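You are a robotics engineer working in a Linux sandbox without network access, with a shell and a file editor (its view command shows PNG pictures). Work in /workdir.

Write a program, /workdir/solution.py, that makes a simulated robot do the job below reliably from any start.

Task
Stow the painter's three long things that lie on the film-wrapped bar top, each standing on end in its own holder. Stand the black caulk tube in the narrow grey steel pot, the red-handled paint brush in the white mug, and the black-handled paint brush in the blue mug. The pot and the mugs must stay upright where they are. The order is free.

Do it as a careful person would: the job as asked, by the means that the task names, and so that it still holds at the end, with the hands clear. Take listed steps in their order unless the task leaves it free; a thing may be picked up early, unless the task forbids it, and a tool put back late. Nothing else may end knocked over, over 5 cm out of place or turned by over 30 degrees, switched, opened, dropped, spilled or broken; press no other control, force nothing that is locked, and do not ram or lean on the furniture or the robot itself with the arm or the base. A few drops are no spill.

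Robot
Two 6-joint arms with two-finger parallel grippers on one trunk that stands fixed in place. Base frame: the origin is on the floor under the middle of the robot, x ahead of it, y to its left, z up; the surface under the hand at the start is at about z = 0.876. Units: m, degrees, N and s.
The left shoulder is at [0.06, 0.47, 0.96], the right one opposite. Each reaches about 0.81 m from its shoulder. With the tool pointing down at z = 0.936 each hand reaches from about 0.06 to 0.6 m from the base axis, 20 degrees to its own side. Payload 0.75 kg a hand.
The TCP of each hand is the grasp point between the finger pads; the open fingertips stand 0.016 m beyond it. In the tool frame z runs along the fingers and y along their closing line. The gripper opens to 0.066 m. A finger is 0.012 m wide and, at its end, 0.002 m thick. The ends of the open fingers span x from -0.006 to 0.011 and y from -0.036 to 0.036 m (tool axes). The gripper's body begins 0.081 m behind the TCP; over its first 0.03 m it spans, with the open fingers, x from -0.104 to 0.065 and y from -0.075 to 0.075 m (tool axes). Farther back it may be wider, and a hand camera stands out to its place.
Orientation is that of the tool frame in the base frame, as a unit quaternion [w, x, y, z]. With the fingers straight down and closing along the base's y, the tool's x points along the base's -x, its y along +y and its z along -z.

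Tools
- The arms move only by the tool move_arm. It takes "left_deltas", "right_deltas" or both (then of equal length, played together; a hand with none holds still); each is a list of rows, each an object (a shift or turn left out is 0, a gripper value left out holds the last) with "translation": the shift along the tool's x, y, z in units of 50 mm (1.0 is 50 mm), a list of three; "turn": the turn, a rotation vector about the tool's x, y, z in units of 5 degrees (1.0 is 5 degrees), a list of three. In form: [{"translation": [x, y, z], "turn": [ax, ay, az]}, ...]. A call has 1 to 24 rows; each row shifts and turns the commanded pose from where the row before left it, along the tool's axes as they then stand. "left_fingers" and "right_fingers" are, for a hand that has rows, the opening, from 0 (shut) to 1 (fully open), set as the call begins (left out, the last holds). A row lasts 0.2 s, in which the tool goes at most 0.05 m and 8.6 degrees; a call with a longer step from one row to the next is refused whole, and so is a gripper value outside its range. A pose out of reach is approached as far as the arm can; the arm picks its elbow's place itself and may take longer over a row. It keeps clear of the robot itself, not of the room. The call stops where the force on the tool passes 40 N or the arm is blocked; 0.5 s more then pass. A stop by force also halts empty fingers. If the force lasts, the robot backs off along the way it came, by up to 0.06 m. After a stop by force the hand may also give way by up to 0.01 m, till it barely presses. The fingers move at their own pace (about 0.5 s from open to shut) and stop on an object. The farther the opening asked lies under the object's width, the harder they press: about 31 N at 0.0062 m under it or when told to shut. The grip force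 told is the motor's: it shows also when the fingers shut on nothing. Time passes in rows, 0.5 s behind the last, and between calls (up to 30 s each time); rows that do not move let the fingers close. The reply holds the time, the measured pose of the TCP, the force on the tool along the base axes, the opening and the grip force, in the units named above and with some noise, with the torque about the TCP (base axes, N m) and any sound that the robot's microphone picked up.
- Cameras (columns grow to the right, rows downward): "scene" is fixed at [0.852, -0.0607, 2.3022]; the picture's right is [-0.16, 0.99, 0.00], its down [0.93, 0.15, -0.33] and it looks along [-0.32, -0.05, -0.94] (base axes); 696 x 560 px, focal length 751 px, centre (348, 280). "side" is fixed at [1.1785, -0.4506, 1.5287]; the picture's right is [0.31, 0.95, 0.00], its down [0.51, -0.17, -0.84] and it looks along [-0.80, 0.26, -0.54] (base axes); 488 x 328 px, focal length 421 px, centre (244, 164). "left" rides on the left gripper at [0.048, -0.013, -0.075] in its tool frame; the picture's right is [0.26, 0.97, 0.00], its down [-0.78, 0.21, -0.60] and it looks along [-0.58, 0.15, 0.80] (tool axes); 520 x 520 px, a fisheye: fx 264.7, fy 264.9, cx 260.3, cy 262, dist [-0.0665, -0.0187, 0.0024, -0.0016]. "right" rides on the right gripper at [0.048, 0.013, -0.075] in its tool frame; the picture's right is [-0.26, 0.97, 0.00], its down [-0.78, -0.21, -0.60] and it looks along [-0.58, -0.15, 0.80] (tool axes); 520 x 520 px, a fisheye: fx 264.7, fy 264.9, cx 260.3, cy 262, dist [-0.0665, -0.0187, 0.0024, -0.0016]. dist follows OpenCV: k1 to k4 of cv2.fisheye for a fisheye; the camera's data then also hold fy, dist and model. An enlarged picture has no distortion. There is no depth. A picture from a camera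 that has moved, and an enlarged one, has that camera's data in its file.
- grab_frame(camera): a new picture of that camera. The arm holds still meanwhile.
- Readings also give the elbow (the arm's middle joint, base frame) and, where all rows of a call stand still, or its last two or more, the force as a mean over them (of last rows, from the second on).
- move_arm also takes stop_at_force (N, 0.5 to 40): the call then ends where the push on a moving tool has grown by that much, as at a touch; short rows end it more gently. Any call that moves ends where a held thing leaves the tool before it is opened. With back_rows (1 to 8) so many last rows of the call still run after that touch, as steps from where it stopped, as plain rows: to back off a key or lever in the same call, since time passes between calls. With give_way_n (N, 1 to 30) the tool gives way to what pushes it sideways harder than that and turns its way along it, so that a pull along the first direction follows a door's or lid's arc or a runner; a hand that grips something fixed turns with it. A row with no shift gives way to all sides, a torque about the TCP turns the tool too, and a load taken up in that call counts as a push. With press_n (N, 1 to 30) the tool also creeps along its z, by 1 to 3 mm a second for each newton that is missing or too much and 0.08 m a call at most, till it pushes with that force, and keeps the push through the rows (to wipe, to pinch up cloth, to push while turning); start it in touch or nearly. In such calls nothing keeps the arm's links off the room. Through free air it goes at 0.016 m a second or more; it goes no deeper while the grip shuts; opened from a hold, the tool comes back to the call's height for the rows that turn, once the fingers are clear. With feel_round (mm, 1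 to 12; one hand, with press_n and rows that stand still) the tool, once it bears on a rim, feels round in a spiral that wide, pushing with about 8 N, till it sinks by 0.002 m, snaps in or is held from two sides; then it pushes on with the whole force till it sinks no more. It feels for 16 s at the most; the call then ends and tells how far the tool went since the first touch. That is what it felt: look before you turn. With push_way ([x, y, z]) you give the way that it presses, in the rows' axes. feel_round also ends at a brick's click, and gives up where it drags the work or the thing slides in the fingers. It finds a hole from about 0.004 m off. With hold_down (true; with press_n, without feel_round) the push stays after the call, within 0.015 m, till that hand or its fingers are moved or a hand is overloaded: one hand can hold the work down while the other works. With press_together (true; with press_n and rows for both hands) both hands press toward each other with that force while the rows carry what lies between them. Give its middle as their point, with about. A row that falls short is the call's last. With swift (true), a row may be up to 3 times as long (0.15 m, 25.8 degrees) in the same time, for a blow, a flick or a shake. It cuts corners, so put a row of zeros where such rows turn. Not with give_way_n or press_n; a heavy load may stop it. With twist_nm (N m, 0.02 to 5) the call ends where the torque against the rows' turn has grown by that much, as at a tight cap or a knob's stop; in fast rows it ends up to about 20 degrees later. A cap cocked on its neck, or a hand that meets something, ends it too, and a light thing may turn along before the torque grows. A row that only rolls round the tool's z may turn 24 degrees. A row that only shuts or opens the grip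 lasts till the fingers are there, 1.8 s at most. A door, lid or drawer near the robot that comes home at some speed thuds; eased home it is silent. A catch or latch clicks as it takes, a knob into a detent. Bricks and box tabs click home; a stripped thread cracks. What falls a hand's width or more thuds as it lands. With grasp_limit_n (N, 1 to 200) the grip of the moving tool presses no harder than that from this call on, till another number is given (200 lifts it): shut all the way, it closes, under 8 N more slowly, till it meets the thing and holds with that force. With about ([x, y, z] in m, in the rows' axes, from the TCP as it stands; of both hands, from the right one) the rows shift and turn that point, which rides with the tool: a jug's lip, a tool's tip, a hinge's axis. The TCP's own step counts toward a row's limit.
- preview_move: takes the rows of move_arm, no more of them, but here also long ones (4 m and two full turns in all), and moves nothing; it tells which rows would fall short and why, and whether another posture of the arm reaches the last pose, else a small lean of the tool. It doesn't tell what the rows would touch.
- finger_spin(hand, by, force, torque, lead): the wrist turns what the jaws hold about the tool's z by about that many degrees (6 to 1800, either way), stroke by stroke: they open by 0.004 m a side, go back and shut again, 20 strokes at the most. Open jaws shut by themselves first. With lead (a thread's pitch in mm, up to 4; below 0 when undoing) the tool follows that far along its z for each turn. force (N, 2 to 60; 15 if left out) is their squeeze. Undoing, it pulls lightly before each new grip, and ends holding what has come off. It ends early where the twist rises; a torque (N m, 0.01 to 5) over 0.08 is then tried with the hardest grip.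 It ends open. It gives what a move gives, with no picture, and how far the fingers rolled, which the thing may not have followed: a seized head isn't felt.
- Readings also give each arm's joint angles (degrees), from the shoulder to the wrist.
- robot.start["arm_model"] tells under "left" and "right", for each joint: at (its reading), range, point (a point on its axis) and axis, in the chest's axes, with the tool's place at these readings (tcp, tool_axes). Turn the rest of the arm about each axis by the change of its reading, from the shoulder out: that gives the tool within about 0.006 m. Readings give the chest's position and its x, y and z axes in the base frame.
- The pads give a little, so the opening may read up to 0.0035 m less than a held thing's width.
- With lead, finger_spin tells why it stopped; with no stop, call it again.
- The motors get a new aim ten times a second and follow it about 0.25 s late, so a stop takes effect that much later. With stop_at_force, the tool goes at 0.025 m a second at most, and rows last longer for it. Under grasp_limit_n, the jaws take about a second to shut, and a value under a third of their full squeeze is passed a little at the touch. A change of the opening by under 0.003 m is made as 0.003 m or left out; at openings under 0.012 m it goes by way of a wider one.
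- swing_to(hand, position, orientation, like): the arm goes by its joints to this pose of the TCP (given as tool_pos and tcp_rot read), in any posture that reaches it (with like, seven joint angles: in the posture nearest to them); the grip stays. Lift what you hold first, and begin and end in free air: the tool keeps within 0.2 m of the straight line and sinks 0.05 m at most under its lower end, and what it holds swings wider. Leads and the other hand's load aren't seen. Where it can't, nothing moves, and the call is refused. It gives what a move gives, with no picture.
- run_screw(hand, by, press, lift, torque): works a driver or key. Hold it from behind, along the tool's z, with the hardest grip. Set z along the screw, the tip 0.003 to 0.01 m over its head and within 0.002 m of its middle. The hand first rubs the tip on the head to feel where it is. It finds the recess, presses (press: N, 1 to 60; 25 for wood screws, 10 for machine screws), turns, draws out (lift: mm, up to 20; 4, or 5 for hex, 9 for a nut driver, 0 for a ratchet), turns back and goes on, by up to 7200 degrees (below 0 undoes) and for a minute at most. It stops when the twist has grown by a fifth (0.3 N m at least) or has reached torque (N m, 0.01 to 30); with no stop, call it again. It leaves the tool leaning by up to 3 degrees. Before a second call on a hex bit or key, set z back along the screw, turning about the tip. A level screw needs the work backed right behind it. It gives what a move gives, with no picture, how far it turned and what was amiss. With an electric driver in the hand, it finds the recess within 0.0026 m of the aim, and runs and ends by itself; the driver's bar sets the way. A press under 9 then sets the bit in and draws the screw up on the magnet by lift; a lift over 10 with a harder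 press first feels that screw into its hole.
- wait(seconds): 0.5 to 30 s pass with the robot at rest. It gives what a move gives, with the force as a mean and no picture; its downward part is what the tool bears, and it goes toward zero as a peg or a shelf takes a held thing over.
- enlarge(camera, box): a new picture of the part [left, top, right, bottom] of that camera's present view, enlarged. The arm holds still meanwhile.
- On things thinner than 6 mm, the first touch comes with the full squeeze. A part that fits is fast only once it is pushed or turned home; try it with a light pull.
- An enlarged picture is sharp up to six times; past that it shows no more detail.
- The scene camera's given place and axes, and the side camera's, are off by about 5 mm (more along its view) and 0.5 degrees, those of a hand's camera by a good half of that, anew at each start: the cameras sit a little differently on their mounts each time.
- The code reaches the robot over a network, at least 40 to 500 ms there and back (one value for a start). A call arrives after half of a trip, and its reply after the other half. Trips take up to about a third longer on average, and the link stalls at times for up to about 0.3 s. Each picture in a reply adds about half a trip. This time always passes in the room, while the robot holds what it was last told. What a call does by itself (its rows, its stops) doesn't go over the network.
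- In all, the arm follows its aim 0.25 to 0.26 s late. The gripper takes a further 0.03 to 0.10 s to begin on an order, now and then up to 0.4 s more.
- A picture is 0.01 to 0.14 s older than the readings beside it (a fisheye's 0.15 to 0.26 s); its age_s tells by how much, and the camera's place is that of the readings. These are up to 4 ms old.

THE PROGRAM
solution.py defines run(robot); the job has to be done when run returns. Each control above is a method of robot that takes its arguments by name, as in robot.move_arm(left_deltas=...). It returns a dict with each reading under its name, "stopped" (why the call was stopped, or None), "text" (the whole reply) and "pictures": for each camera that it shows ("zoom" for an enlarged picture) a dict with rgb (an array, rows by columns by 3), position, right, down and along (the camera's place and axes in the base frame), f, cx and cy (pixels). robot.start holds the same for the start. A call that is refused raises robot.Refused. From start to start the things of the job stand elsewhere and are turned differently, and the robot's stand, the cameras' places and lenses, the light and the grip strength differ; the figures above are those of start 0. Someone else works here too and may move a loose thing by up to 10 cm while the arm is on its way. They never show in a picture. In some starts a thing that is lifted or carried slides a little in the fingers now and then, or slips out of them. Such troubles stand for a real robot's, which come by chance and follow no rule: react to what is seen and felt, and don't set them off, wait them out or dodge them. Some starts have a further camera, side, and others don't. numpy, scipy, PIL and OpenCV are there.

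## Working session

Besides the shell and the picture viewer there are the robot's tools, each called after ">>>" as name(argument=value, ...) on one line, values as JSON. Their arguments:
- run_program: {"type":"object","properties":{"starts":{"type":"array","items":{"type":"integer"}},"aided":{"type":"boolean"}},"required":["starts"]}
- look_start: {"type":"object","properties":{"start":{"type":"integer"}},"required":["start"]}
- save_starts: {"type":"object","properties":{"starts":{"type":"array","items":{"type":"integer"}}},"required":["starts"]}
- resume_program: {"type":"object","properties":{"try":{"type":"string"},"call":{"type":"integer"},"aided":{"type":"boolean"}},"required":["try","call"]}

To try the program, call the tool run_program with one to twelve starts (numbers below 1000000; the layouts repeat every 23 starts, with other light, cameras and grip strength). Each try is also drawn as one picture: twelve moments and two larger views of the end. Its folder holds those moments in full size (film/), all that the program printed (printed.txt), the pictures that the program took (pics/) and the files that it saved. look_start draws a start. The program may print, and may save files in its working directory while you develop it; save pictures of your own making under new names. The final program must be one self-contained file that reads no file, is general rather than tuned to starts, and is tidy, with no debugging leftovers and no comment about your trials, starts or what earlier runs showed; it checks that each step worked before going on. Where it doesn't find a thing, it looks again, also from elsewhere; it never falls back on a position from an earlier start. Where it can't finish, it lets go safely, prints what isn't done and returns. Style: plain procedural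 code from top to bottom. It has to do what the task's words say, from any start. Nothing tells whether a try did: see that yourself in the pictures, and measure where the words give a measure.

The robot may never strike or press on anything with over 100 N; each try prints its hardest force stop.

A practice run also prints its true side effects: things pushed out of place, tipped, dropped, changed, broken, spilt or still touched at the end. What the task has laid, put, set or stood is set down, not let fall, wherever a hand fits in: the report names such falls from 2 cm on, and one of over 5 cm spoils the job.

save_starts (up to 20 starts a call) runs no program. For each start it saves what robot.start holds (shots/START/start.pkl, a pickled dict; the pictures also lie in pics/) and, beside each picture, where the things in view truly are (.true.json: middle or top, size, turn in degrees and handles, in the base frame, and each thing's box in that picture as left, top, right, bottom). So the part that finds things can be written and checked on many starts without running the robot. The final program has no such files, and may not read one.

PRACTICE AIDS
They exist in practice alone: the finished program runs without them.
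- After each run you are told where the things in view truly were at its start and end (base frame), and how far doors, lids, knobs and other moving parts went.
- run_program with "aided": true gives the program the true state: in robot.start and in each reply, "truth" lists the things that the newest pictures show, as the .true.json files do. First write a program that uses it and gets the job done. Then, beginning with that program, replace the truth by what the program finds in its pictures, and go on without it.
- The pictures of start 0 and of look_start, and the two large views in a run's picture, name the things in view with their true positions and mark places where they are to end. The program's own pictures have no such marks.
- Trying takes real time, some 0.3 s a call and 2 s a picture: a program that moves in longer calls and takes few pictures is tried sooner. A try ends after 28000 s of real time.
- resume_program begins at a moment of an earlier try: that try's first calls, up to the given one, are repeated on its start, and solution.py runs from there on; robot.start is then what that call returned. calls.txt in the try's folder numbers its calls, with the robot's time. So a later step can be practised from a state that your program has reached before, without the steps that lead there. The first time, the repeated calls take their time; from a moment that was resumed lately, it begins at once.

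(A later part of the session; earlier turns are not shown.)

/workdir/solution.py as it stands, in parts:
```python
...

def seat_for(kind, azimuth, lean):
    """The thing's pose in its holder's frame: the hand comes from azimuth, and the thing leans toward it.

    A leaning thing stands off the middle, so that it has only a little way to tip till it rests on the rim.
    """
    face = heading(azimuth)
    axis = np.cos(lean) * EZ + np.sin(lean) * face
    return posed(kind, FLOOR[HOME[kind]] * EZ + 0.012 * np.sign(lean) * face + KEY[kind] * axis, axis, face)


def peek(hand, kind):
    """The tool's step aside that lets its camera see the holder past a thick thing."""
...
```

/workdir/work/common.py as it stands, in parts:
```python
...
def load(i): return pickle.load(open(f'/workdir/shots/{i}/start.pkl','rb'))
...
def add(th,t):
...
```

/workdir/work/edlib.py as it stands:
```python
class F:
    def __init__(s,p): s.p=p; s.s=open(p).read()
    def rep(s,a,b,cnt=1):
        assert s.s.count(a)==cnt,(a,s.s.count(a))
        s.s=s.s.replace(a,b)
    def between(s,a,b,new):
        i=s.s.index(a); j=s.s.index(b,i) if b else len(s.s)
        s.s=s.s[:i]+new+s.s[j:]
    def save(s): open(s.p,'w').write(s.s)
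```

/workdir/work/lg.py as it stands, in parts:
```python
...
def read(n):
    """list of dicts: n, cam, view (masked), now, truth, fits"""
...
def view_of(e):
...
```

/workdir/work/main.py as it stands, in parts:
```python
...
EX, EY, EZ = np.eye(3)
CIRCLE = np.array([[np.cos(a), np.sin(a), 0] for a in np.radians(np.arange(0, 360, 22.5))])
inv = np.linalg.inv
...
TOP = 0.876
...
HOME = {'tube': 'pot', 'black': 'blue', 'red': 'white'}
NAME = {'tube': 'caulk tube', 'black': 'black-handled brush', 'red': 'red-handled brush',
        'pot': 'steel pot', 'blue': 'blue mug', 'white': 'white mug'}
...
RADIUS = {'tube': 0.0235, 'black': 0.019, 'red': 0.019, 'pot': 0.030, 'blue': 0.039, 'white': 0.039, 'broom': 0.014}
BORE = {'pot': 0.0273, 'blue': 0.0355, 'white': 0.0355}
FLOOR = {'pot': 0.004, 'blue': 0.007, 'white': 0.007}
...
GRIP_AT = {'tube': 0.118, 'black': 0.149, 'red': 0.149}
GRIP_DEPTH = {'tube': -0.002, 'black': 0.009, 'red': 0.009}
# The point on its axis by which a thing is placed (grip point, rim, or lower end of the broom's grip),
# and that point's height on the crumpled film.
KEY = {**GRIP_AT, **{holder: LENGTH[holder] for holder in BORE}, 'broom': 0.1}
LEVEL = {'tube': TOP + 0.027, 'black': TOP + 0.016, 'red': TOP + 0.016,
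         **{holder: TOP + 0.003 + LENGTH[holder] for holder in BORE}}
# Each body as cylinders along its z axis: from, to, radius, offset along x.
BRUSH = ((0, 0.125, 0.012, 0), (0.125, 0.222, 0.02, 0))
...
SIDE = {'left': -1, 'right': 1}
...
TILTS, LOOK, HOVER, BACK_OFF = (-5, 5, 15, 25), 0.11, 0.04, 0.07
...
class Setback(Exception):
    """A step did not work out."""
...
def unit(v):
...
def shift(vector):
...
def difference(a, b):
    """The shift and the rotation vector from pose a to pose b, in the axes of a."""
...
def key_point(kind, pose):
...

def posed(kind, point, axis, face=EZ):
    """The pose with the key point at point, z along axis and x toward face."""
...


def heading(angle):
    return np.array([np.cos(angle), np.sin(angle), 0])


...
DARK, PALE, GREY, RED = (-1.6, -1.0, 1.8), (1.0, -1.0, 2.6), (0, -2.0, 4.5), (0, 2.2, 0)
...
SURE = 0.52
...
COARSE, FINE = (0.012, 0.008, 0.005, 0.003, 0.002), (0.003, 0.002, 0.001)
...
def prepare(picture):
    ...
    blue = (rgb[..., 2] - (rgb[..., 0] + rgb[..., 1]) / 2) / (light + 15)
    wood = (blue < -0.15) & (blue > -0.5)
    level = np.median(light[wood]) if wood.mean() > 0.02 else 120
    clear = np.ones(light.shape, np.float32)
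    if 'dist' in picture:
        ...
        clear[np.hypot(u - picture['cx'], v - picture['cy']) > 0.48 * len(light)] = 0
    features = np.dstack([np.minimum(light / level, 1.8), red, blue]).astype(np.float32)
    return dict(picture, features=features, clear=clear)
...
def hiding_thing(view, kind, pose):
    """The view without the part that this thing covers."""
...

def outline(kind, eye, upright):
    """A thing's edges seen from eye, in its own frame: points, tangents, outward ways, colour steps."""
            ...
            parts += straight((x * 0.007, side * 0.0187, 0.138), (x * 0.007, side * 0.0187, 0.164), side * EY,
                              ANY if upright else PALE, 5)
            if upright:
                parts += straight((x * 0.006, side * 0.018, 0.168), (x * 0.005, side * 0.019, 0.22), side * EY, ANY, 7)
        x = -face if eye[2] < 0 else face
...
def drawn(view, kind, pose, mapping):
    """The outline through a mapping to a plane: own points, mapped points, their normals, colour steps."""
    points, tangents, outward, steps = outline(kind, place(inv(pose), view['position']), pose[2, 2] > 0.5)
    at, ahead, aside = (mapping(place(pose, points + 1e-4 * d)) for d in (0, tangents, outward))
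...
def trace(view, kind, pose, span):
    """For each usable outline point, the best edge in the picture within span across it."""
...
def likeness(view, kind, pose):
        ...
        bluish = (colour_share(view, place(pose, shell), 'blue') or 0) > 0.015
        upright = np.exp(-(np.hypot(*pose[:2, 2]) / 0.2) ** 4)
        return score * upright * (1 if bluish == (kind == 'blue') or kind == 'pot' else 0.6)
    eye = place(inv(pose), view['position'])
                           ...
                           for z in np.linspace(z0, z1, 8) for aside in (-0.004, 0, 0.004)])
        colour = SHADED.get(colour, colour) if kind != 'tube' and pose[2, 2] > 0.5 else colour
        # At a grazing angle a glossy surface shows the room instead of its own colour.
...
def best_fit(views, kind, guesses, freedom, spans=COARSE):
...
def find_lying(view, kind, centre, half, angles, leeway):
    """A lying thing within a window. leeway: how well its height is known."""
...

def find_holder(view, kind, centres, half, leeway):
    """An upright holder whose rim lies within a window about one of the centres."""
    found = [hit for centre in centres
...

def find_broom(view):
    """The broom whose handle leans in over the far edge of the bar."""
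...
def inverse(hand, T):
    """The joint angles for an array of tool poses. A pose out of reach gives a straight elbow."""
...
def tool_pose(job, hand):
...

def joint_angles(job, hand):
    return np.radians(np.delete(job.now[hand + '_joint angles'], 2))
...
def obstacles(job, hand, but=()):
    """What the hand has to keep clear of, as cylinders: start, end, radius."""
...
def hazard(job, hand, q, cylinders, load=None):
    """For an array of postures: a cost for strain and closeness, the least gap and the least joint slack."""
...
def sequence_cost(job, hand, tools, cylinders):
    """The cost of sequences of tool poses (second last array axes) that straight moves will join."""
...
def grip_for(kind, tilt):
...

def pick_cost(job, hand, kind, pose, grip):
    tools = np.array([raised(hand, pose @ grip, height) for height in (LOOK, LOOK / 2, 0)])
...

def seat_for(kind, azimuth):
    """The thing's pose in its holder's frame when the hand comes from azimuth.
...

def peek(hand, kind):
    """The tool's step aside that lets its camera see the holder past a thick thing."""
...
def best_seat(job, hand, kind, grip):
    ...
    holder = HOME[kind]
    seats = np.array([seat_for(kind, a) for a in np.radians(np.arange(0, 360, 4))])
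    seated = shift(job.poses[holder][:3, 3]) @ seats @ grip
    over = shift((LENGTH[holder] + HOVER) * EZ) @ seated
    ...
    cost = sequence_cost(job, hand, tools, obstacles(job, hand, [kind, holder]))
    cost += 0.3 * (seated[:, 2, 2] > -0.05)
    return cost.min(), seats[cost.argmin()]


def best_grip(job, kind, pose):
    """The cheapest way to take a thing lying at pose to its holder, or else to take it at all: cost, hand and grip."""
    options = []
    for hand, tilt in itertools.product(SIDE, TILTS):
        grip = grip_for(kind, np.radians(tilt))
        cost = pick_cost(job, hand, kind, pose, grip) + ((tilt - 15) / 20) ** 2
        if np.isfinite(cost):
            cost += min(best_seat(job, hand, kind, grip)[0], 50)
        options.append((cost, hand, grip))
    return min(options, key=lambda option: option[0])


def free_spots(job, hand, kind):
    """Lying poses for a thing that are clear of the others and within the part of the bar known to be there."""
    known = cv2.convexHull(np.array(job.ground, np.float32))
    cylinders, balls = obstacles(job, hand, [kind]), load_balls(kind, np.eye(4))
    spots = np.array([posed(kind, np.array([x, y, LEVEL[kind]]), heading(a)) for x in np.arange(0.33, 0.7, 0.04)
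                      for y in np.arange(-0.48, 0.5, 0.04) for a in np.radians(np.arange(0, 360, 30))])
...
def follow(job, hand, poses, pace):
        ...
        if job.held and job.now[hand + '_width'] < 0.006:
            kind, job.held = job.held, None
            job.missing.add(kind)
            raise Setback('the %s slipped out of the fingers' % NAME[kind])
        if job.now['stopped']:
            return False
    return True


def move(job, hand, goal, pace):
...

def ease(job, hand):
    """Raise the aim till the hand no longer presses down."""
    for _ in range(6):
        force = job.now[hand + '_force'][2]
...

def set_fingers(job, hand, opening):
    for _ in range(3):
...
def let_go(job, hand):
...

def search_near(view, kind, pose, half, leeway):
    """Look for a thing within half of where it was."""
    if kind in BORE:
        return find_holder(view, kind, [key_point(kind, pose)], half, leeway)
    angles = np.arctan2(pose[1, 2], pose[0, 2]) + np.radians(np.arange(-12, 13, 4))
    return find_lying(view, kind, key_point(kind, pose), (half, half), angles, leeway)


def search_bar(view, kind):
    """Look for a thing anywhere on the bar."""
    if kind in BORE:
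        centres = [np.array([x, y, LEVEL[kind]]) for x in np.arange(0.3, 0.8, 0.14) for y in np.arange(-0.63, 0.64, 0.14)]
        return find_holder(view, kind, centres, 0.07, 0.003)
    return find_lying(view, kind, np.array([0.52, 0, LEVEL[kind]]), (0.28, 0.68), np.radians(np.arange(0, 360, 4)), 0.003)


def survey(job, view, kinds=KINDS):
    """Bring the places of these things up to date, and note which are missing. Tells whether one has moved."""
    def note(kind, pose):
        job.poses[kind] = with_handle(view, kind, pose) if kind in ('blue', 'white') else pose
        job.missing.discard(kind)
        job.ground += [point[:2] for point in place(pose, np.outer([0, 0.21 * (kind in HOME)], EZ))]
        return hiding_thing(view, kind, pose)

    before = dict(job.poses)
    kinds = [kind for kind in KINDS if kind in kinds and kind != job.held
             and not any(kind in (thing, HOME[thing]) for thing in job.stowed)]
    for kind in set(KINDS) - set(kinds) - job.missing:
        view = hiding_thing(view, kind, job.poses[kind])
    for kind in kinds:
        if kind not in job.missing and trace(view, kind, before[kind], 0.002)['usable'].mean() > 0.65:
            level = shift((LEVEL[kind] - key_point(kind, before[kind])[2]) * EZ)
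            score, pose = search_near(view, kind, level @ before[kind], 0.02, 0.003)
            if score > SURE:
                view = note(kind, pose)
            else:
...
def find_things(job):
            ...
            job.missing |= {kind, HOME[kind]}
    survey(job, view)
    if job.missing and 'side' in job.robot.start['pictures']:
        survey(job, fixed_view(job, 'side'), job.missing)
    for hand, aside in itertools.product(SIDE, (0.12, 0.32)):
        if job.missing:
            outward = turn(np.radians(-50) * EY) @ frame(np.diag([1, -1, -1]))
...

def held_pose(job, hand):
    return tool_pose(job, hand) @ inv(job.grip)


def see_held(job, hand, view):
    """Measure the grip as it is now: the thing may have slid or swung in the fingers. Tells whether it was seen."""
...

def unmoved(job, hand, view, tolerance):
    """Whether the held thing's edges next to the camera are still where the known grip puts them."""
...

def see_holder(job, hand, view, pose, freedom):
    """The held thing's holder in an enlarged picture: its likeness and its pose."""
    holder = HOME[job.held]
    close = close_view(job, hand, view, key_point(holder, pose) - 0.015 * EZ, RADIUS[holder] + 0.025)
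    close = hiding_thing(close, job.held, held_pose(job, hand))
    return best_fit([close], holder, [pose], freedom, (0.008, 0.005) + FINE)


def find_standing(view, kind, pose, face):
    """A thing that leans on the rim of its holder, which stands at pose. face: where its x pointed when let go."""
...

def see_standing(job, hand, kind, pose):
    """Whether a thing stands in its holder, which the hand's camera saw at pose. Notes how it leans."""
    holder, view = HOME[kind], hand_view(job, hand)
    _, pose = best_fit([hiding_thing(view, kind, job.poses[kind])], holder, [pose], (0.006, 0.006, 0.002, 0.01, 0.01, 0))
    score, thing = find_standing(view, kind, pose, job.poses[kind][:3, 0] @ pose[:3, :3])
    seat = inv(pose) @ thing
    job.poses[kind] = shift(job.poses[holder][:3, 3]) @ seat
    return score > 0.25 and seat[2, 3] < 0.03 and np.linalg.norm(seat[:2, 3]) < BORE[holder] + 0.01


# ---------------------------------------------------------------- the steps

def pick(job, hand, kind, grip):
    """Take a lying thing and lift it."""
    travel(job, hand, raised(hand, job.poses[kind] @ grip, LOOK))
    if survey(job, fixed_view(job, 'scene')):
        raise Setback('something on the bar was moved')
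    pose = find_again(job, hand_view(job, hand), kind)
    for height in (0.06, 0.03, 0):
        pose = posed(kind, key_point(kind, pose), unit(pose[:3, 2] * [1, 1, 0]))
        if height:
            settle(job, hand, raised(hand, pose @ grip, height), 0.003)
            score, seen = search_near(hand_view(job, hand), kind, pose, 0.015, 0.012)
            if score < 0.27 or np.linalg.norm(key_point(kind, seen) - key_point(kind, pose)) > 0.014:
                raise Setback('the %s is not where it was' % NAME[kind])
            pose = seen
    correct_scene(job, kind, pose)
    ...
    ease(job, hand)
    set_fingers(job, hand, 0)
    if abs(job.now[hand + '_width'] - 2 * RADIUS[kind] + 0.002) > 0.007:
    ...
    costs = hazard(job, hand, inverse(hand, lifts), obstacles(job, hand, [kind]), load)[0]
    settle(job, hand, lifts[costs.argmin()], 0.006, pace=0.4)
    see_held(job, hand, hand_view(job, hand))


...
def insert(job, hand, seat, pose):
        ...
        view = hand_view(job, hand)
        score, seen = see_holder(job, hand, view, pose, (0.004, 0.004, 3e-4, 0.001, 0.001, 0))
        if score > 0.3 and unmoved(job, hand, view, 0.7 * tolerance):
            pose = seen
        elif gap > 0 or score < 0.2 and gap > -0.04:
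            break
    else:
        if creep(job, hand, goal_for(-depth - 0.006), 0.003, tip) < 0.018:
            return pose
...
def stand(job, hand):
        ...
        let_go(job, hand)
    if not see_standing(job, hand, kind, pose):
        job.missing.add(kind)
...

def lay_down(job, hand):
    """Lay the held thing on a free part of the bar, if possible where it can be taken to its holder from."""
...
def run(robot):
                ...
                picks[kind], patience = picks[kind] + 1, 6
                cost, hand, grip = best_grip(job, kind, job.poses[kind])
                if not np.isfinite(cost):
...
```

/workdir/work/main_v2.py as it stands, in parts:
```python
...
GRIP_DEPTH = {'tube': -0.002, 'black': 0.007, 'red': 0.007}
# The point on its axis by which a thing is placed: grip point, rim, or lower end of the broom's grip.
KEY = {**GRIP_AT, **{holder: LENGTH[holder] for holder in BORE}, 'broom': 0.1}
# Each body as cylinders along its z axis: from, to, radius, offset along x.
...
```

```bash
cd /workdir/work; (OMP_NUM_THREADS=1 python3 t9.py 0 12 > p0.txt 2>&1 &  OMP_NUM_THREADS=1 python3 t9.py 12 23 > p1.txt 2>&1; wait); cat p0.txt p1.txt | cut -c1-110
```

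```text
 0 tube  right c  0.2 (seat 0.1) tilt  15 az  108 lean  -0 | gap 40 34 32 wall 54 room 42 x 0.49 z 1.14 q [ 12
 0 black right c  2.0 (seat 0.8) tilt   5 az -124 lean  -9 | gap 6 22 41 wall 388 room 16 x 0.38 z 1.18 q [54 
 0 red   left  c  0.3 (seat 0.1) tilt  15 az -148 lean  -9 | gap 39 38 41 wall 604 room 36 x 0.40 z 1.17 q [ 5
 1 tube  right c  0.4 (seat 0.3) tilt  15 az  124 lean  -0 | gap 40 27 32 wall 63 room 35 x 0.49 z 1.14 q [ 24
 1 black left  c  1.4 (seat 0.6) tilt   5 az  164 lean  -9 | gap 6 30 41 wall 412 room 21 x 0.39 z 1.18 q [51 
 1 red   left  c  0.4 (seat 0.2) tilt  15 az -160 lean  -9 | gap 39 39 41 wall 593 room 46 x 0.40 z 1.17 q [ 4
 2 tube  right c  0.6 (seat 0.5) tilt  15 az  132 lean  -0 | gap 40 27 32 wall 70 room 30 x 0.49 z 1.14 q [ 24
 2 black left  c  1.4 (seat 0.6) tilt   5 az  164 lean  -9 | gap 6 30 41 wall 412 room 21 x 0.39 z 1.18 q [51 
 2 red   left  c  0.4 (seat 0.2) tilt  15 az -160 lean  -9 | gap 39 39 41 wall 593 room 46 x 0.40 z 1.17 q [ 4
 3 tube  right c  0.3 (seat 0.1) tilt  15 az  120 lean  -0 | gap 38 30 32 wall 84 room 39 x 0.48 z 1.14 q [ 24
 3 black left  c  1.4 (seat 0.6) tilt   5 az  164 lean  -9 | gap 6 30 41 wall 412 room 21 x 0.39 z 1.18 q [51 
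 3 red   left  c  0.4 (seat 0.2) tilt  15 az -160 lean  -9 | gap 39 39 41 wall 593 room 46 x 0.40 z 1.17 q [ 4
 4 tube  right c  1.0 (seat 0.4) tilt  15 az  132 lean  -0 | gap 7 28 32 wall 143 room 29 x 0.47 z 1.14 q [ 34
 4 black left  c  0.7 (seat 0.3) tilt  15 az  176 lean  -9 | gap 6 30 41 wall 403 room 32 x 0.39 z 1.18 q [ 46
 4 red   left  c  0.4 (seat 0.2) tilt  15 az -140 lean  -9 | gap 39 35 41 wall 596 room 39 x 0.40 z 1.17 q [ 3
 5 tube  right c  0.5 (seat 0.1) tilt  15 az  120 lean  -0 | gap 7 24 32 wall 149 room 40 x 0.47 z 1.14 q [ 12
 5 black right c  2.0 (seat 0.8) tilt   5 az -124 lean  -9 | gap 6 22 41 wall 388 room 16 x 0.38 z 1.18 q [54 
 5 red   left  c  0.5 (seat 0.2) tilt  15 az -160 lean  -9 | gap 39 40 41 wall 604 room 36 x 0.40 z 1.17 q [ 5
 6 tube  right c  1.1 (seat 0.8) tilt  15 az  140 lean  -0 | gap 40 27 32 wall 76 room 28 x 0.49 z 1.14 q [ 34
 6 black left  c  0.7 (seat 0.3) tilt  15 az  176 lean  -9 | gap 6 30 41 wall 403 room 32 x 0.39 z 1.18 q [ 46
 6 red   left  c  0.4 (seat 0.2) tilt  15 az -148 lean  -9 | gap 39 35 41 wall 603 room 38 x 0.40 z 1.17 q [ 3
 7 tube  right c  1.1 (seat 0.8) tilt  15 az  140 lean  -0 | gap 40 34 32 wall 52 room 26 x 0.49 z 1.14 q [ 34
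 7 black left  c  1.4 (seat 0.2) tilt   5 az -176 lean  -9 | gap 38 43 41 wall 367 room 8 x 0.41 z 1.18 q [ 52
 7 red   left  c  1.6 (seat 0.2) tilt  15 az -140 lean  -9 | gap 24 36 41 wall 475 room 8 x 0.44 z 1.17 q [ 42
 8 tube  right c  0.6 (seat 0.3) tilt  15 az  128 lean  -0 | gap 40 26 32 wall 69 room 33 x 0.48 z 1.14 q [ 34
 8 black left  c  0.7 (seat 0.3) tilt  15 az  176 lean  -9 | gap 6 30 41 wall 403 room 32 x 0.39 z 1.18 q [ 46
 8 red   left  c  0.4 (seat 0.2) tilt  15 az -148 lean  -9 | gap 39 33 41 wall 604 room 38 x 0.40 z 1.17 q [ 3
 9 tube  right c  1.1 (seat 0.2) tilt  25 az  124 lean  -0 | gap 37 34 32 wall 69 room 18 x 0.57 z 1.14 q [ 21
 9 black left  c 50.7 (seat inf) tilt  25 az    0 lean  -9 !! no clear way for the left arm 3.5
 9 red   left  c  0.7 (seat 0.1) tilt  15 az -132 lean  -9 | gap 26 41 41 wall 602 room 44 x 0.49 z 1.17 q [35
10 tube  right c  0.9 (seat 0.6) tilt  15 az  132 lean  -0 | gap 34 27 32 wall 25 room 25 x 0.49 z 1.14 q [ 34
10 black left  c  1.4 (seat 0.2) tilt   5 az -176 lean  -9 | gap 31 44 41 wall 400 room 4 x 0.42 z 1.18 q [ 50
10 red   left  c  0.4 (seat 0.2) tilt  15 az -148 lean  -9 | gap 39 39 41 wall 601 room 36 x 0.40 z 1.17 q [ 3
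11 tube  right c  0.7 (seat 0.2) tilt  15 az  124 lean  -0 | gap 7 27 32 wall 147 room 27 x 0.46 z 1.14 q [ 29
11 black left  c  0.9 (seat 0.5) tilt  15 az  164 lean  -9 | gap 6 31 41 wall 412 room 24 x 0.39 z 1.18 q [ 51
11 red   left  c  0.4 (seat 0.2) tilt  15 az -156 lean  -9 | gap 39 34 41 wall 603 room 42 x 0.40 z 1.17 q [ 4
12 tube  right c  0.6 (seat 0.1) tilt  15 az  124 lean  -0 | gap 7 26 32 wall 147 room 32 x 0.47 z 1.14 q [ 24
12 black left  c  1.4 (seat 0.6) tilt   5 az  164 lean  -9 | gap 6 30 41 wall 412 room 21 x 0.39 z 1.18 q [51 
12 red   left  c  0.4 (seat 0.2) tilt  15 az -160 lean  -9 | gap 39 39 41 wall 593 room 46 x 0.40 z 1.17 q [ 4
13 tube  right c  0.6 (seat 0.1) tilt  15 az  124 lean  -0 | gap 7 26 32 wall 147 room 32 x 0.47 z 1.14 q [ 24
13 black left  c  1.4 (seat 0.6) tilt   5 az  164 lean  -9 | gap 6 30 41 wall 412 room 21 x 0.39 z 1.18 q [51 
13 red   left  c  0.4 (seat 0.2) tilt  15 az -160 lean  -9 | gap 39 39 41 wall 593 room 46 x 0.40 z 1.17 q [ 4
14 tube  right c  0.7 (seat 0.2) tilt  15 az  124 lean  -0 | gap 7 27 32 wall 147 room 27 x 0.46 z 1.14 q [ 29
14 black left  c  0.9 (seat 0.5) tilt  15 az  164 lean  -9 | gap 6 31 41 wall 412 room 24 x 0.39 z 1.18 q [ 51
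14 red   left  c  0.4 (seat 0.2) tilt  15 az -156 lean  -9 | gap 39 35 41 wall 604 room 42 x 0.40 z 1.17 q [ 4
15 tube  right c  0.3 (seat 0.1) tilt  15 az  120 lean  -0 | gap 40 28 32 wall 17 room 43 x 0.49 z 1.14 q [ 24
15 black left  c  1.4 (seat 0.6) tilt   5 az  164 lean  -9 | gap 6 30 41 wall 412 room 21 x 0.39 z 1.18 q [51 
15 red   left  c  0.3 (seat 0.2) tilt  15 az -160 lean  -9 | gap 39 39 41 wall 604 room 45 x 0.40 z 1.17 q [ 4
16 tube  right c  0.5 (seat 0.2) tilt  15 az  124 lean  -0 | gap 40 26 32 wall 83 room 35 x 0.54 z 1.14 q [ 22
16 black left  c  3.1 (seat 1.4) tilt  -5 az  160 lean  -9 | gap 6 30 41 wall 435 room 12 x 0.43 z 1.17 q [44 
16 red   left  c  1.1 (seat 0.2) tilt   5 az -156 lean  -9 | gap 30 47 41 wall 628 room 7 x 0.40 z 1.17 q [ 34
17 tube  right c  0.6 (seat 0.1) tilt  15 az  124 lean  -0 | gap 7 26 32 wall 147 room 32 x 0.47 z 1.14 q [ 24
17 black left  c  1.4 (seat 0.6) tilt   5 az  164 lean  -9 | gap 6 30 41 wall 412 room 21 x 0.39 z 1.18 q [51 
17 red   left  c  0.3 (seat 0.2) tilt  15 az -160 lean  -9 | gap 39 39 41 wall 604 room 45 x 0.40 z 1.17 q [ 4
18 tube  right c  1.0 (seat 0.7) tilt  15 az  140 lean  -0 | gap 40 27 32 wall 64 room 29 x 0.49 z 1.14 q [ 34
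18 black left  c  0.7 (seat 0.3) tilt  15 az  176 lean  -9 | gap 6 30 41 wall 403 room 32 x 0.39 z 1.18 q [ 46
18 red   left  c  0.4 (seat 0.2) tilt  15 az -140 lean  -9 | gap 39 35 41 wall 596 room 39 x 0.40 z 1.17 q [ 3
19 tube  right c  0.5 (seat 0.2) tilt  15 az  124 lean  -0 | gap 26 30 32 wall 22 room 34 x 0.49 z 1.14 q [ 34
19 black left  c  1.5 (seat 0.2) tilt   5 az -176 lean  -9 | gap 38 44 41 wall 424 room 10 x 0.46 z 1.18 q [ 4
19 red   left  c  1.0 (seat 0.2) tilt   5 az -140 lean  -9 | gap 31 37 41 wall 636 room 10 x 0.36 z 1.17 q [ 2
20 tube  right c  0.4 (seat 0.2) tilt  15 az  124 lean  -0 | gap 33 28 32 wall 138 room 33 x 0.48 z 1.14 q [ 2
20 black left  c  4.0 (seat 0.5) tilt  -5 az  172 lean  -9 | gap 19 36 41 wall 376 room 22 x 0.38 z 1.17 q [ 5
20 red   left  c  0.6 (seat 0.2) tilt  15 az -160 lean  -9 | gap 39 35 41 wall 469 room 33 x 0.46 z 1.17 q [ 3
21 tube  right c  0.6 (seat 0.3) tilt  15 az  128 lean  -0 | gap 40 29 32 wall 51 room 34 x 0.49 z 1.14 q [ 34
21 black left  c  0.7 (seat 0.3) tilt  15 az  176 lean  -9 | gap 6 30 41 wall 403 room 32 x 0.39 z 1.18 q [ 46
21 red   left  c  0.4 (seat 0.2) tilt  15 az -140 lean  -9 | gap 39 35 41 wall 596 room 39 x 0.40 z 1.17 q [ 3
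22 tube no holder
22 black left  c  0.7 (seat 0.3) tilt  15 az  176 lean  -9 | gap 6 27 41 wall 406 room 32 x 0.40 z 1.18 q [ 46
22 red   left  c  0.4 (seat 0.2) tilt  15 az -148 lean  -9 | gap 39 35 41 wall 603 room 38 x 0.40 z 1.17 q [ 3
```

```bash
cd /workdir/work; cat > e7.py <<'EOF'
from edlib import F
f=F('main.py')
f.between("def seat_for(kind","def peek(",'''def seat_for(kind, azimuth, lean):
    """The thing's pose in its holder's frame: the hand comes from azimuth, and the thing leans toward it.

    A leaning thing stands off the middle, so that it all but rests on the rim.
    """
    face = heading(azimuth)
    axis = np.cos(lean) * EZ + np.sin(lean) * face
    return posed(kind, FLOOR[HOME[kind]] * EZ + 0.011 * np.sign(lean) * face + KEY[kind] * axis, axis, face)


''')
f.rep("""    seats = np.array([seat_for(kind, a) for a in np.radians(np.arange(0, 360, 4))])
""","""    ways = list(itertools.product(np.radians(np.arange(0, 360, 4)), np.radians([0] if kind == 'tube' else [-9, 9])))
    seats = np.array([seat_for(kind, *way) for way in ways])
""")
f.rep("""    cost += 0.3 * (seated[:, 2, 2] > -0.05)
""","""    cost += 0.3 * (seated[:, 2, 2] > -0.05) + 2.5 * (np.array(ways)[:, 1] > 0)
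""")
f.rep("GRIP_DEPTH = {'tube': -0.002, 'black': 0.009, 'red': 0.009}","GRIP_DEPTH = {'tube': 0.001, 'black': 0.012, 'red': 0.012}")
f.rep("""def heading(angle):""","""def upright(pose):
    return pose[2, 2] > 0.5


def heading(angle):""")
f.rep("def outline(kind, eye, upright):","def outline(kind, eye, standing):")
f.rep("ANY if upright else PALE","ANY if standing else PALE")
f.rep("            if upright:\n","            if standing:\n")
f.rep("        if upright:\n","        if standing:\n")
f.rep("view['position']), pose[2, 2] > 0.5)","view['position']), upright(pose))")
f.rep("kind != 'tube' and pose[2, 2] > 0.5 else","kind != 'tube' and upright(pose) else")
f.rep("""        upright = np.exp(-(np.hypot(*pose[:2, 2]) / 0.2) ** 4)
        return score * upright * (1""","""        plumb = np.exp(-(np.hypot(*pose[:2, 2]) / 0.2) ** 4)
        return score * plumb * (1""")

# planning the pick of a standing tube
f.between("def pick_cost(job","def seat_for(",'''def approach(hand, pose, grip, distance):
    """The tool's pose at a distance from the grip: over a lying thing, or beside one that stands."""
    return pose @ grip @ shift(-distance * EZ) if upright(pose) else raised(hand, pose @ grip, distance)


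def pick_cost(job, hand, kind, pose, grip):
    tools = np.array([approach(hand, pose, grip, distance) for distance in (LOOK, LOOK / 2, 0)])
    leaned = np.linalg.norm(difference(tools[-1], pose @ grip)[1])
    return sequence_cost(job, hand, tools, obstacles(job, hand, [kind])) + 8 * leaned


''')
f.between("def best_grip(job","def free_spots(",'''def best_grip(job, kind, pose):
    """The cheapest way to take a thing at pose to its holder, or else to take it at all.

    Returns the cost, the hand, the grip and the side of the thing that the hand comes from.
    """
    options, faces = [], CIRCLE if upright(pose) else [EZ]
    for hand, tilt in itertools.product(SIDE, TILTS):
        grip = grip_for(kind, np.radians(tilt))
        costs = [pick_cost(job, hand, kind, facing(kind, pose, face), grip) for face in faces]
        cost = min(costs) + ((tilt - 15) / 20) ** 2
        if np.isfinite(cost):
            cost += min(best_seat(job, hand, kind, grip)[0], 50)
        options.append((cost, hand, grip, faces[np.argmin(costs)]))
    return min(options, key=lambda option: option[0])


''')
f.rep("""def heading(angle):""","""def facing(kind, pose, face):
    \"\"\"The same thing with x toward face; one that lies is taken to lie level.\"\"\"
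    return posed(kind, key_point(kind, pose), unit(pose[:3, 2] * [1, 1, upright(pose)]), face)


def heading(angle):""")

f.between("def ease(job","def set_fingers(",'''def ease(job, hand, limit):
    """Raise the aim till the hand presses down with no more than limit, but not so far that it lifts."""
    height = tool_pose(job, hand)[2, 3]
    for _ in range(6):
        force = job.now[hand + '_force'][2]
        if force < limit or tool_pose(job, hand)[2, 3] > height + 0.001:
            break
        move(job, hand, shift(max((force - limit) / 2500, 0.003) * EZ) @ tool_pose(job, hand), 0.25)


''')
f.rep("""            kind, job.held = job.held, None
""","""            kind, job.held, job.poses[job.held] = job.held, None, None
""") if False else None
f.rep("""            kind, job.held = job.held, None
            job.missing.add(kind)
""","""            kind, job.held = job.held, None
            job.poses[kind] = held_pose(job, hand)
            job.missing.add(kind)
""")
f.rep('''def held_pose(job, hand):
    return tool_pose(job, hand) @ inv(job.grip)


''','')
f.rep('''def joint_angles(job''','''def held_pose(job, hand):
    return tool_pose(job, hand) @ inv(job.grip)


def joint_angles(job''')

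f.between("def search_near(view","def survey(job",'''def search_near(view, kind, pose, half, leeway):
    """Look for a thing within half of where it was."""
    if kind in BORE:
        return find_holder(view, kind, [key_point(kind, pose)], half, leeway)
    if upright(pose):
        steps = np.linspace(-half, half, int(half / 0.005) + 1)
        guesses = [shift([x, y, z]) @ pose for x in steps for y in steps for z in (-leeway, 0, leeway)]
        return best_fit([view], kind, guesses, (0.01, 0.01, leeway, 4 * leeway, 4 * leeway, 0))
    angles = np.arctan2(pose[1, 2], pose[0, 2]) + np.radians(np.arange(-12, 13, 4))
    return find_lying(view, kind, key_point(kind, pose), (half, half), angles, leeway)


def search_bar(view, kind, standing=False):
    """Look for a thing anywhere on the bar."""
    if kind in BORE or standing:
        centres = [np.array([x, y, level(kind, True)])
                   for x in np.arange(0.3, 0.8, 0.14) for y in np.arange(-0.63, 0.64, 0.14)]
        return find_holder(view, kind, centres, 0.07, 0.003)
    centre = np.array([0.52, 0, level(kind, False)])
    return find_lying(view, kind, centre, (0.28, 0.68), np.radians(np.arange(0, 360, 4)), 0.003)


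def at_home(job, kind, pose):
    """Whether a thing at pose is upright and in or over its holder."""
    return (HOME.get(kind) in job.poses and upright(pose)
            and np.hypot(*(pose - job.poses[HOME[kind]])[:2, 3]) < RADIUS[HOME[kind]] + 0.015)


''')
f.rep("find_holder","find_upright",3)
f.rep('"""An upright holder whose rim lies within a window about one of the centres."""','"""An upright thing whose key point lies within a window about one of the centres."""')
f.rep("""# The point on its axis by which a thing is placed (grip point, rim, or lower end of the broom's grip),
# and that point's height on the crumpled film.
""","""# The point on its axis by which a thing is placed: grip point, rim, or lower end of the broom's grip.
""")
f.between("LEVEL = {","# Each body as","")
f.rep("""def posed(kind""","""def level(kind, standing):
    \"\"\"The height of the key point of a thing that stands or lies on the crumpled film.\"\"\"
    return TOP + (0.003 + KEY[kind] if standing else 0.027 if kind == 'tube' else 0.016)


def posed(kind""")
f.rep("np.array([x, y, LEVEL[kind]]), heading(a))","np.array([x, y, level(kind, False)]), heading(a))")
f.rep("""            level = shift((LEVEL[kind] - key_point(kind, before[kind])[2]) * EZ)
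            score, pose = search_near(view, kind, level @ before[kind], 0.02, 0.003)
""","""            rise = level(kind, upright(before[kind])) - key_point(kind, before[kind])[2]
            score, pose = search_near(view, kind, shift(rise * EZ) @ before[kind], 0.02, 0.003)
""")
f.rep("""    for kind in kinds:
        if kind in job.missing:
            score, pose = search_bar(view, kind)
            if score > SURE:
                view = note(kind, pose)
""","""    for kind, standing in [(kind, False) for kind in kinds] + [('tube', True)]:
        if kind in kinds and kind in job.missing:
            score, pose = search_bar(view, kind, standing)
            if score > SURE and not at_home(job, kind, pose):
                view = note(kind, pose)
""")
f.rep("""    wood = (blue < -0.15) & (blue > -0.5)
    level = np.median(light[wood]) if wood.mean() > 0.02 else 120
""","""    wood = (blue < -0.15) & (blue > -0.5)
    usual = np.median(light[wood]) if wood.mean() > 0.02 else 120
""")
f.rep("np.minimum(light / level, 1.8)","np.minimum(light / usual, 1.8)")
f.rep("""    survey(job, view)
    if job.missing and 'side'""","""    survey(job, view)
    for kind in HOME:
        if kind in job.missing and kind in job.poses and upright(job.poses[kind]):
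            look_into(job, kind)
    if job.missing and 'side'""")

f.between("def unmoved(job","def see_holder(",'''def in_place(view, kind, pose, stretch, tolerance):
    """Whether the edges along this stretch of a thing lie where the pose puts them."""
    edge = trace(view, kind, pose, 0.004)
    part = (edge['points'][:, 2] > stretch[0]) & (edge['points'][:, 2] < stretch[1]) & (edge['strength'] > 0.5)
    return part.sum() > 4 and np.median(np.abs(edge['offset'] / edge['scale'])[part]) < tolerance


''')
f.between("def see_holder(job","def find_standing(",'''def see_holder(job, hand, view, pose, freedom):
    """The held thing's holder in an enlarged picture: its likeness, its pose and that picture."""
    holder = HOME[job.held]
    close = close_view(job, hand, view, key_point(holder, pose) - 0.015 * EZ, RADIUS[holder] + 0.025)
    rest = hiding_thing(close, job.held, held_pose(job, hand))
    return *best_fit([rest], holder, [pose], freedom, (0.008, 0.005) + FINE), close


''')
# move find_standing to the seeing section
i=f.s.index("def find_standing("); j=f.s.index("def see_standing(")
block=f.s[i:j]; f.s=f.s[:i]+f.s[j:]
f.rep("def find_broom(view):",block+"def find_broom(view):")
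f.between("def see_standing(job","# ---------------------------------------------------------------- the steps",'''def see_standing(job, hand, kind, pose):
    """Look whether a thing stands in its holder, which is about at pose. If so, note it as stowed."""
    holder, view = HOME[kind], hand_view(job, hand)
    _, pose = search_near(hiding_thing(view, kind, job.poses[kind]), holder, pose, 0.02, 0.008)
    score, thing = find_standing(view, kind, pose, unit(view['position'] - pose[:3, 3]) @ pose[:3, :3])
    seat = inv(pose) @ thing
    if score > 0.4 and seat[2, 3] < 0.025 and seat[2, 2] > np.cos(np.radians(40)):
        job.poses[kind] = shift(job.poses[holder][:3, 3]) @ seat
        job.missing -= {kind, holder}
        job.stowed.append(kind)


def look_into(job, kind):
    """Look with a hand's camera whether a thing that went missing stands in its holder."""
    holder, grip = job.poses[HOME[kind]], grip_for(kind, np.radians(15))
    job.poses[kind] = shift(holder[:3, 3]) @ seat_for(kind, 0, 0)
    spots = np.array([shift(holder[:3, 3]) @ seat_for(kind, a, 0) @ grip @ shift(-0.12 * EZ)
                      for a in np.radians(np.arange(0, 360, 10))])
    costs = {hand: hazard(job, hand, inverse(hand, spots), obstacles(job, hand))[0] for hand in SIDE}
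    hand = min(SIDE, key=lambda hand: costs[hand].min())
    travel(job, hand, spots[costs[hand].argmin()])
    see_standing(job, hand, kind, holder)
    park(job, hand)


''')
f.between("def pick(job","    set_fingers(job, hand, 0)",'''def pick(job, hand, kind, grip, face):
    """Take a thing from the bar and lift it."""
    travel(job, hand, approach(hand, facing(kind, job.poses[kind], face), grip, LOOK))
    if survey(job, fixed_view(job, 'scene')):
        raise Setback('something on the bar was moved')
    pose = facing(kind, find_again(job, hand_view(job, hand), kind), face)
    for distance in (0.07, 0.05) if upright(pose) else (0.06, 0.03):
        settle(job, hand, approach(hand, pose, grip, distance), 0.003)
        score, seen = search_near(hand_view(job, hand), kind, pose, 0.015, 0.012)
        if score < 0.27 or np.linalg.norm(key_point(kind, seen) - key_point(kind, pose)) > 0.014:
            raise Setback('the %s is not where it was' % NAME[kind])
        pose = facing(kind, seen, face)
    correct_scene(job, kind, pose)
    if upright(pose):
        short = [settle(job, hand, approach(hand, pose, grip, distance), 0.003, 0.3) for distance in (0.025, 0)][-1]
    else:
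        # A flat brush needs the fingertips right down on the film.
        deeper = 0.008 * (kind != 'tube')
        short = creep(job, hand, shift(-deeper * EZ) @ pose @ grip, 0.002) - deeper
        ease(job, hand, 10)
    if short > 0.01:
        raise Setback('the fingers do not get round the %s' % NAME[kind])
''')
f.rep("""    settle(job, hand, lifts[costs.argmin()], 0.006, pace=0.4)
    see_held(job, hand, hand_view(job, hand))
""","""    settle(job, hand, lifts[costs.argmin()], 0.006, pace=0.4)
""")
f.rep("""        score, seen = see_holder(job, hand, view, pose, (0.004, 0.004, 3e-4, 0.001, 0.001, 0))
        if score > 0.3 and unmoved(job, hand, view, 0.7 * tolerance):
            pose = seen
""","""        score, seen, close = see_holder(job, hand, view, pose, (0.004, 0.004, 3e-4, 0.001, 0.001, 0))
        steady = in_place(view, kind, held_pose(job, hand), (GRIP_AT[kind] - 0.02, 0.2), 0.7 * tolerance)
        if gap > 0:
            steady &= in_place(close, kind, held_pose(job, hand), (-0.001, 0.011 if kind == 'tube' else 0.06), tolerance)
        if score > 0.3 and steady:
            pose = seen
""")
f.rep("goal_for(-depth - 0.006), 0.003, tip) < 0.018:","goal_for(-depth - 0.015), 0.003, tip) < 0.028:")
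f.rep("""    ease(job, hand)
    let_go(job, hand)
""","""    ease(job, hand, 3)
    let_go(job, hand)
""")
f.between("    if not see_standing(job, hand, kind, pose):","def lay_down(",'''    job.missing.add(kind)
    see_standing(job, hand, kind, pose)
    if kind in job.missing:
        raise Setback('the %s is not seen standing in the %s' % (NAME[kind], NAME[HOME[kind]]))


''')
f.rep("cost, hand, grip = best_grip(job, kind, job.poses[kind])","cost, hand, grip, face = best_grip(job, kind, job.poses[kind])")
f.rep("                pick(job, hand, kind, grip)\n","                pick(job, hand, kind, grip, face)\n")
f.save()
EOF
python3 e7.py && grep -n "LEVEL\|unmoved" main.py harness.py t7.py; cat t7.py; ls ../runs; cat > h9.py <<'EOF'
from lg import *
import main,time
E=read('14:1'); ims=[];lab=[]
for e in E:
    if e['n']>60 and e['n']<135 and e['cam'] in('scene','side') or e['n']<3:
        v=view_of(e); t=time.time(); s,p=search_bar(v,'tube',True)
        print(e['n'],e['cam'],'%.2f'%s,np.round(p[:3,3]*1000),'%.1fs'%(time.time()-t))
        ims.append(overlay(v,[('tube',p)],6,'auto')); lab.append(f"{e['n']} {s:.2f}")
sheet(ims,4,400,'a.png',lab)
EOF
OMP_NUM_THREADS=1 python3 h9.py
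```

```text
harness.py:48:    print('    unmoved', o, 'n %d median %.2f mm' % (near.sum(), 1000 * np.median(np.abs(e['offset'] / e['scale'])[near])))
harness.py:49:_wrap('unmoved', _s5)
t7.py:19:            return find_lying(v,k,np.array([0.52,0,LEVEL[k]]),(0.28,0.68),np.radians(np.arange(0,360,4)),0.003)
from common import load, truth, loadpic
from main import *
import sys,time
def truepose(th,k):
    t=th[k]
    if k in BORE: return shift([*t['top'][:2],t['top'][2]-FLOOR[k]])
    ti=np.radians(t['tilt']); y=np.radians(t['yaw'])
    if k=='tube':
        a=np.array([-np.cos(y)*np.sin(ti),-np.sin(y)*np.sin(ti),np.cos(ti)]); c=0.14
    else: a=heading(y); c=0.111
    return posed(k,np.array(t['centre'])+(KEY[k]-c)*a,a)
if __name__=='__main__':
  cam=sys.argv[1]
  for i in range(int(sys.argv[2]),int(sys.argv[3])):
    th=truth(i); v=prepare(load(i)['pictures'][cam]); s=f'{i:2d} '; t=time.time()
    for k in ('blue','white','pot','tube','red','black'):
        def f(v):
            if k in BORE: return find_holder(v,k,[np.array([x,y,TOP+0.003+KEY[k]]) for x in np.arange(0.3,0.8,0.14) for y in np.arange(-0.63,0.64,0.14)],0.07,0.003)
            return find_lying(v,k,np.array([0.52,0,LEVEL[k]]),(0.28,0.68),np.radians(np.arange(0,360,4)),0.003)
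        sc,pose=f(v)
        p0=truepose(th,k) if k in th else pose
        e=np.linalg.norm((key_point(k,pose)-key_point(k,p0))[:2])+np.linalg.norm(pose[:3,2]-p0[:3,2])*0.05
        v=hiding_thing(v,k,pose)
        s2,_=f(v)
        s+=f"{k} {sc:.2f} {e*1000:3.0f}{'!' if e>0.035 else ' '}({s2:.2f})| "
    print(s,round(time.time()-t,1),flush=True)
003_start0
004_start0
005_start1
006_start1
007_start1
008_start2
009_start1
010_start1
011_start1
012_start1
012_start10
012_start4
013_start1
014_start1
014_start10
014_start4
015_start1
016_start4
017_start10
74 scene 0.12 [ 642. -398.  879.] 0.3s
79 scene 0.31 [608.  51. 879.] 0.3s
82 scene 0.15 [597.  57. 879.] 0.3s
109 scene 0.13 [599.  55. 880.] 0.3s
110 side 0.80 [ 496. -287.  877.] 0.3s
132 scene 0.17 [614.  52. 879.] 0.3s
```

View /workdir/work/a.png

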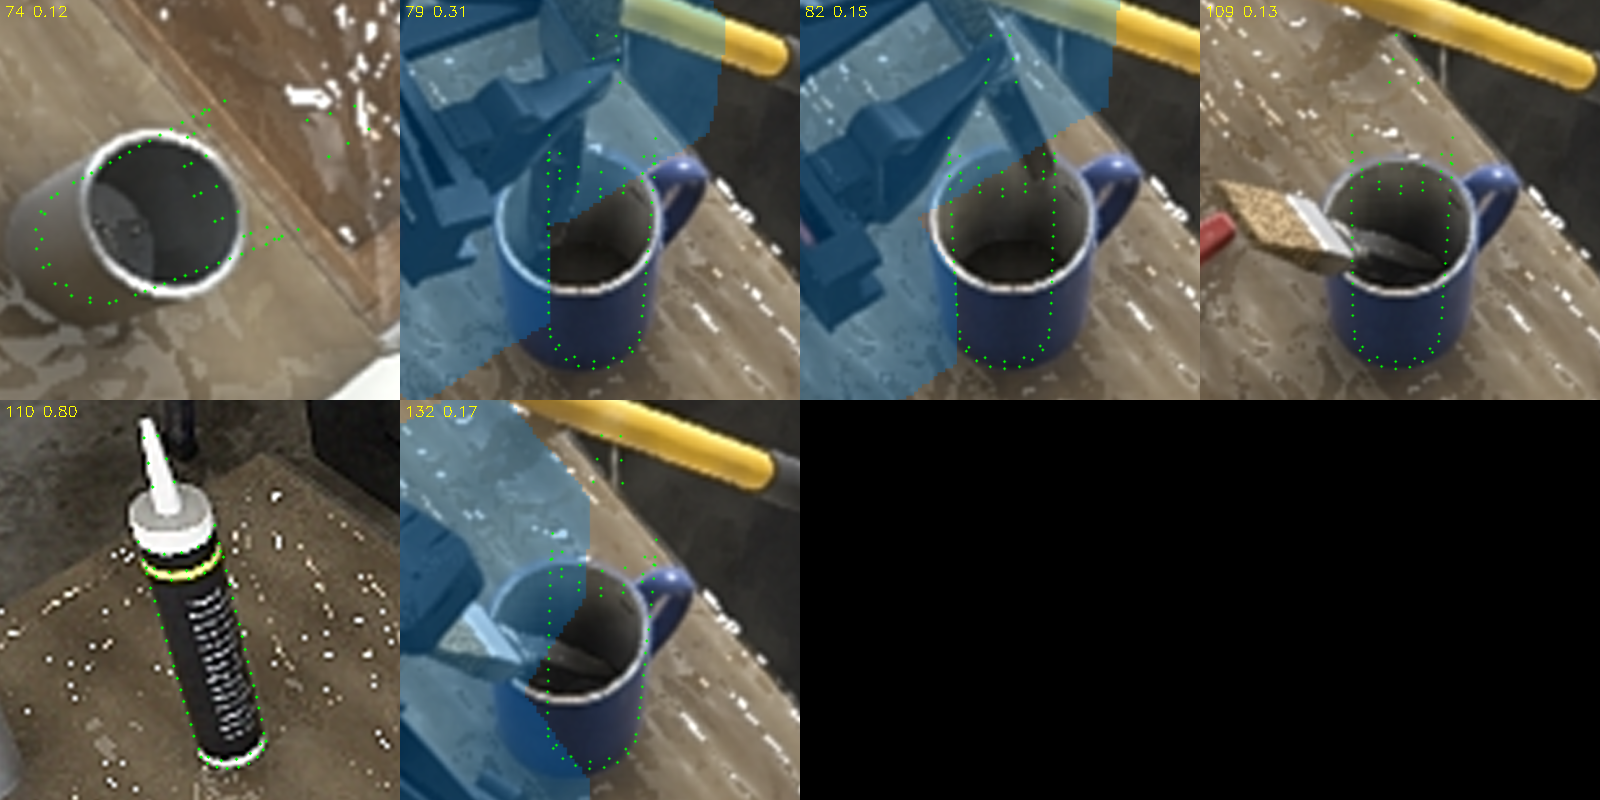

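```bash
cd /workdir/work; cat > h10.py <<'EOF'
from lg import *
import main,time
E={e['n']:e for e in read('14:1')}; ims=[];lab=[]
for n in (74,109):
    v=view_of(E[n]); s,p=search_near(v,'tube',shift([0.491,-0.299,0.879]),0.03,0.003)
    print(s,p[:3,3],v['position'])
    ims+=[overlay(v,[('tube',p)],10,'auto')]; lab.append(f"{n} {s:.2f}")
sheet(ims,2,600,'a.png',lab)
EOF
OMP_NUM_THREADS=1 python3 h10.py; python3 - <<'EOF'
import sys; sys.path.insert(0,'/workdir/work')
from common import load
import numpy as np
for i in range(0,40,2):
    p=load(i)['pictures']['scene']; print(i,np.round(p['position'],2),round(p['f']),p['rgb'].shape[:2],end=' | ')
EOF
```

```text
0.1362304889785256 [ 0.49320848 -0.29636016  0.87927193] [ 0.2873 -0.3245  1.9036]
0.13787177750673568 [ 0.49354231 -0.29659056  0.87924841] [ 0.2873 -0.3245  1.9036]
0 [ 0.85 -0.06  2.3 ] 751 (560, 696) | 2 [ 0.49 -0.11  1.96] 454 (560, 696) | 4 [ 0.36 -0.44  2.03] 657 (560, 696) | 6 [ 0.42 -0.16  1.92] 463 (560, 696) | 8 [ 0.64 -0.04  1.91] 551 (560, 696) | 10 [ 0.58 -0.09  1.95] 482 (560, 696) | 12 [ 0.31 -0.29  1.87] 508 (560, 696) | 14 [ 0.43 -0.22  1.88] 509 (560, 696) | 16 [ 0.63 -0.14  2.04] 506 (560, 696) | 18 [ 0.56 -0.06  1.93] 487 (560, 696) | 20 [ 0.02 -0.18  2.18] 769 (560, 696) | 22 [0.61 0.02 1.95] 544 (560, 696) | 24 [ 0.44 -0.16  1.95] 448 (560, 696) | 26 [0.62 0.07 2.01] 604 (560, 696) | 28 [ 0.31 -0.5   2.2 ] 734 (560, 696) | 30 [0.08 0.04 2.01] 672 (560, 696) | 32 [ 0.42 -0.3   2.08] 526 (560, 696) | 34 [0.17 0.15 1.87] 592 (560, 696) | 36 [ 0.66 -0.23  2.22] 769 (560, 696) | 38 [ 0.48 -0.18  1.96] 424 (560, 696) | 
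```

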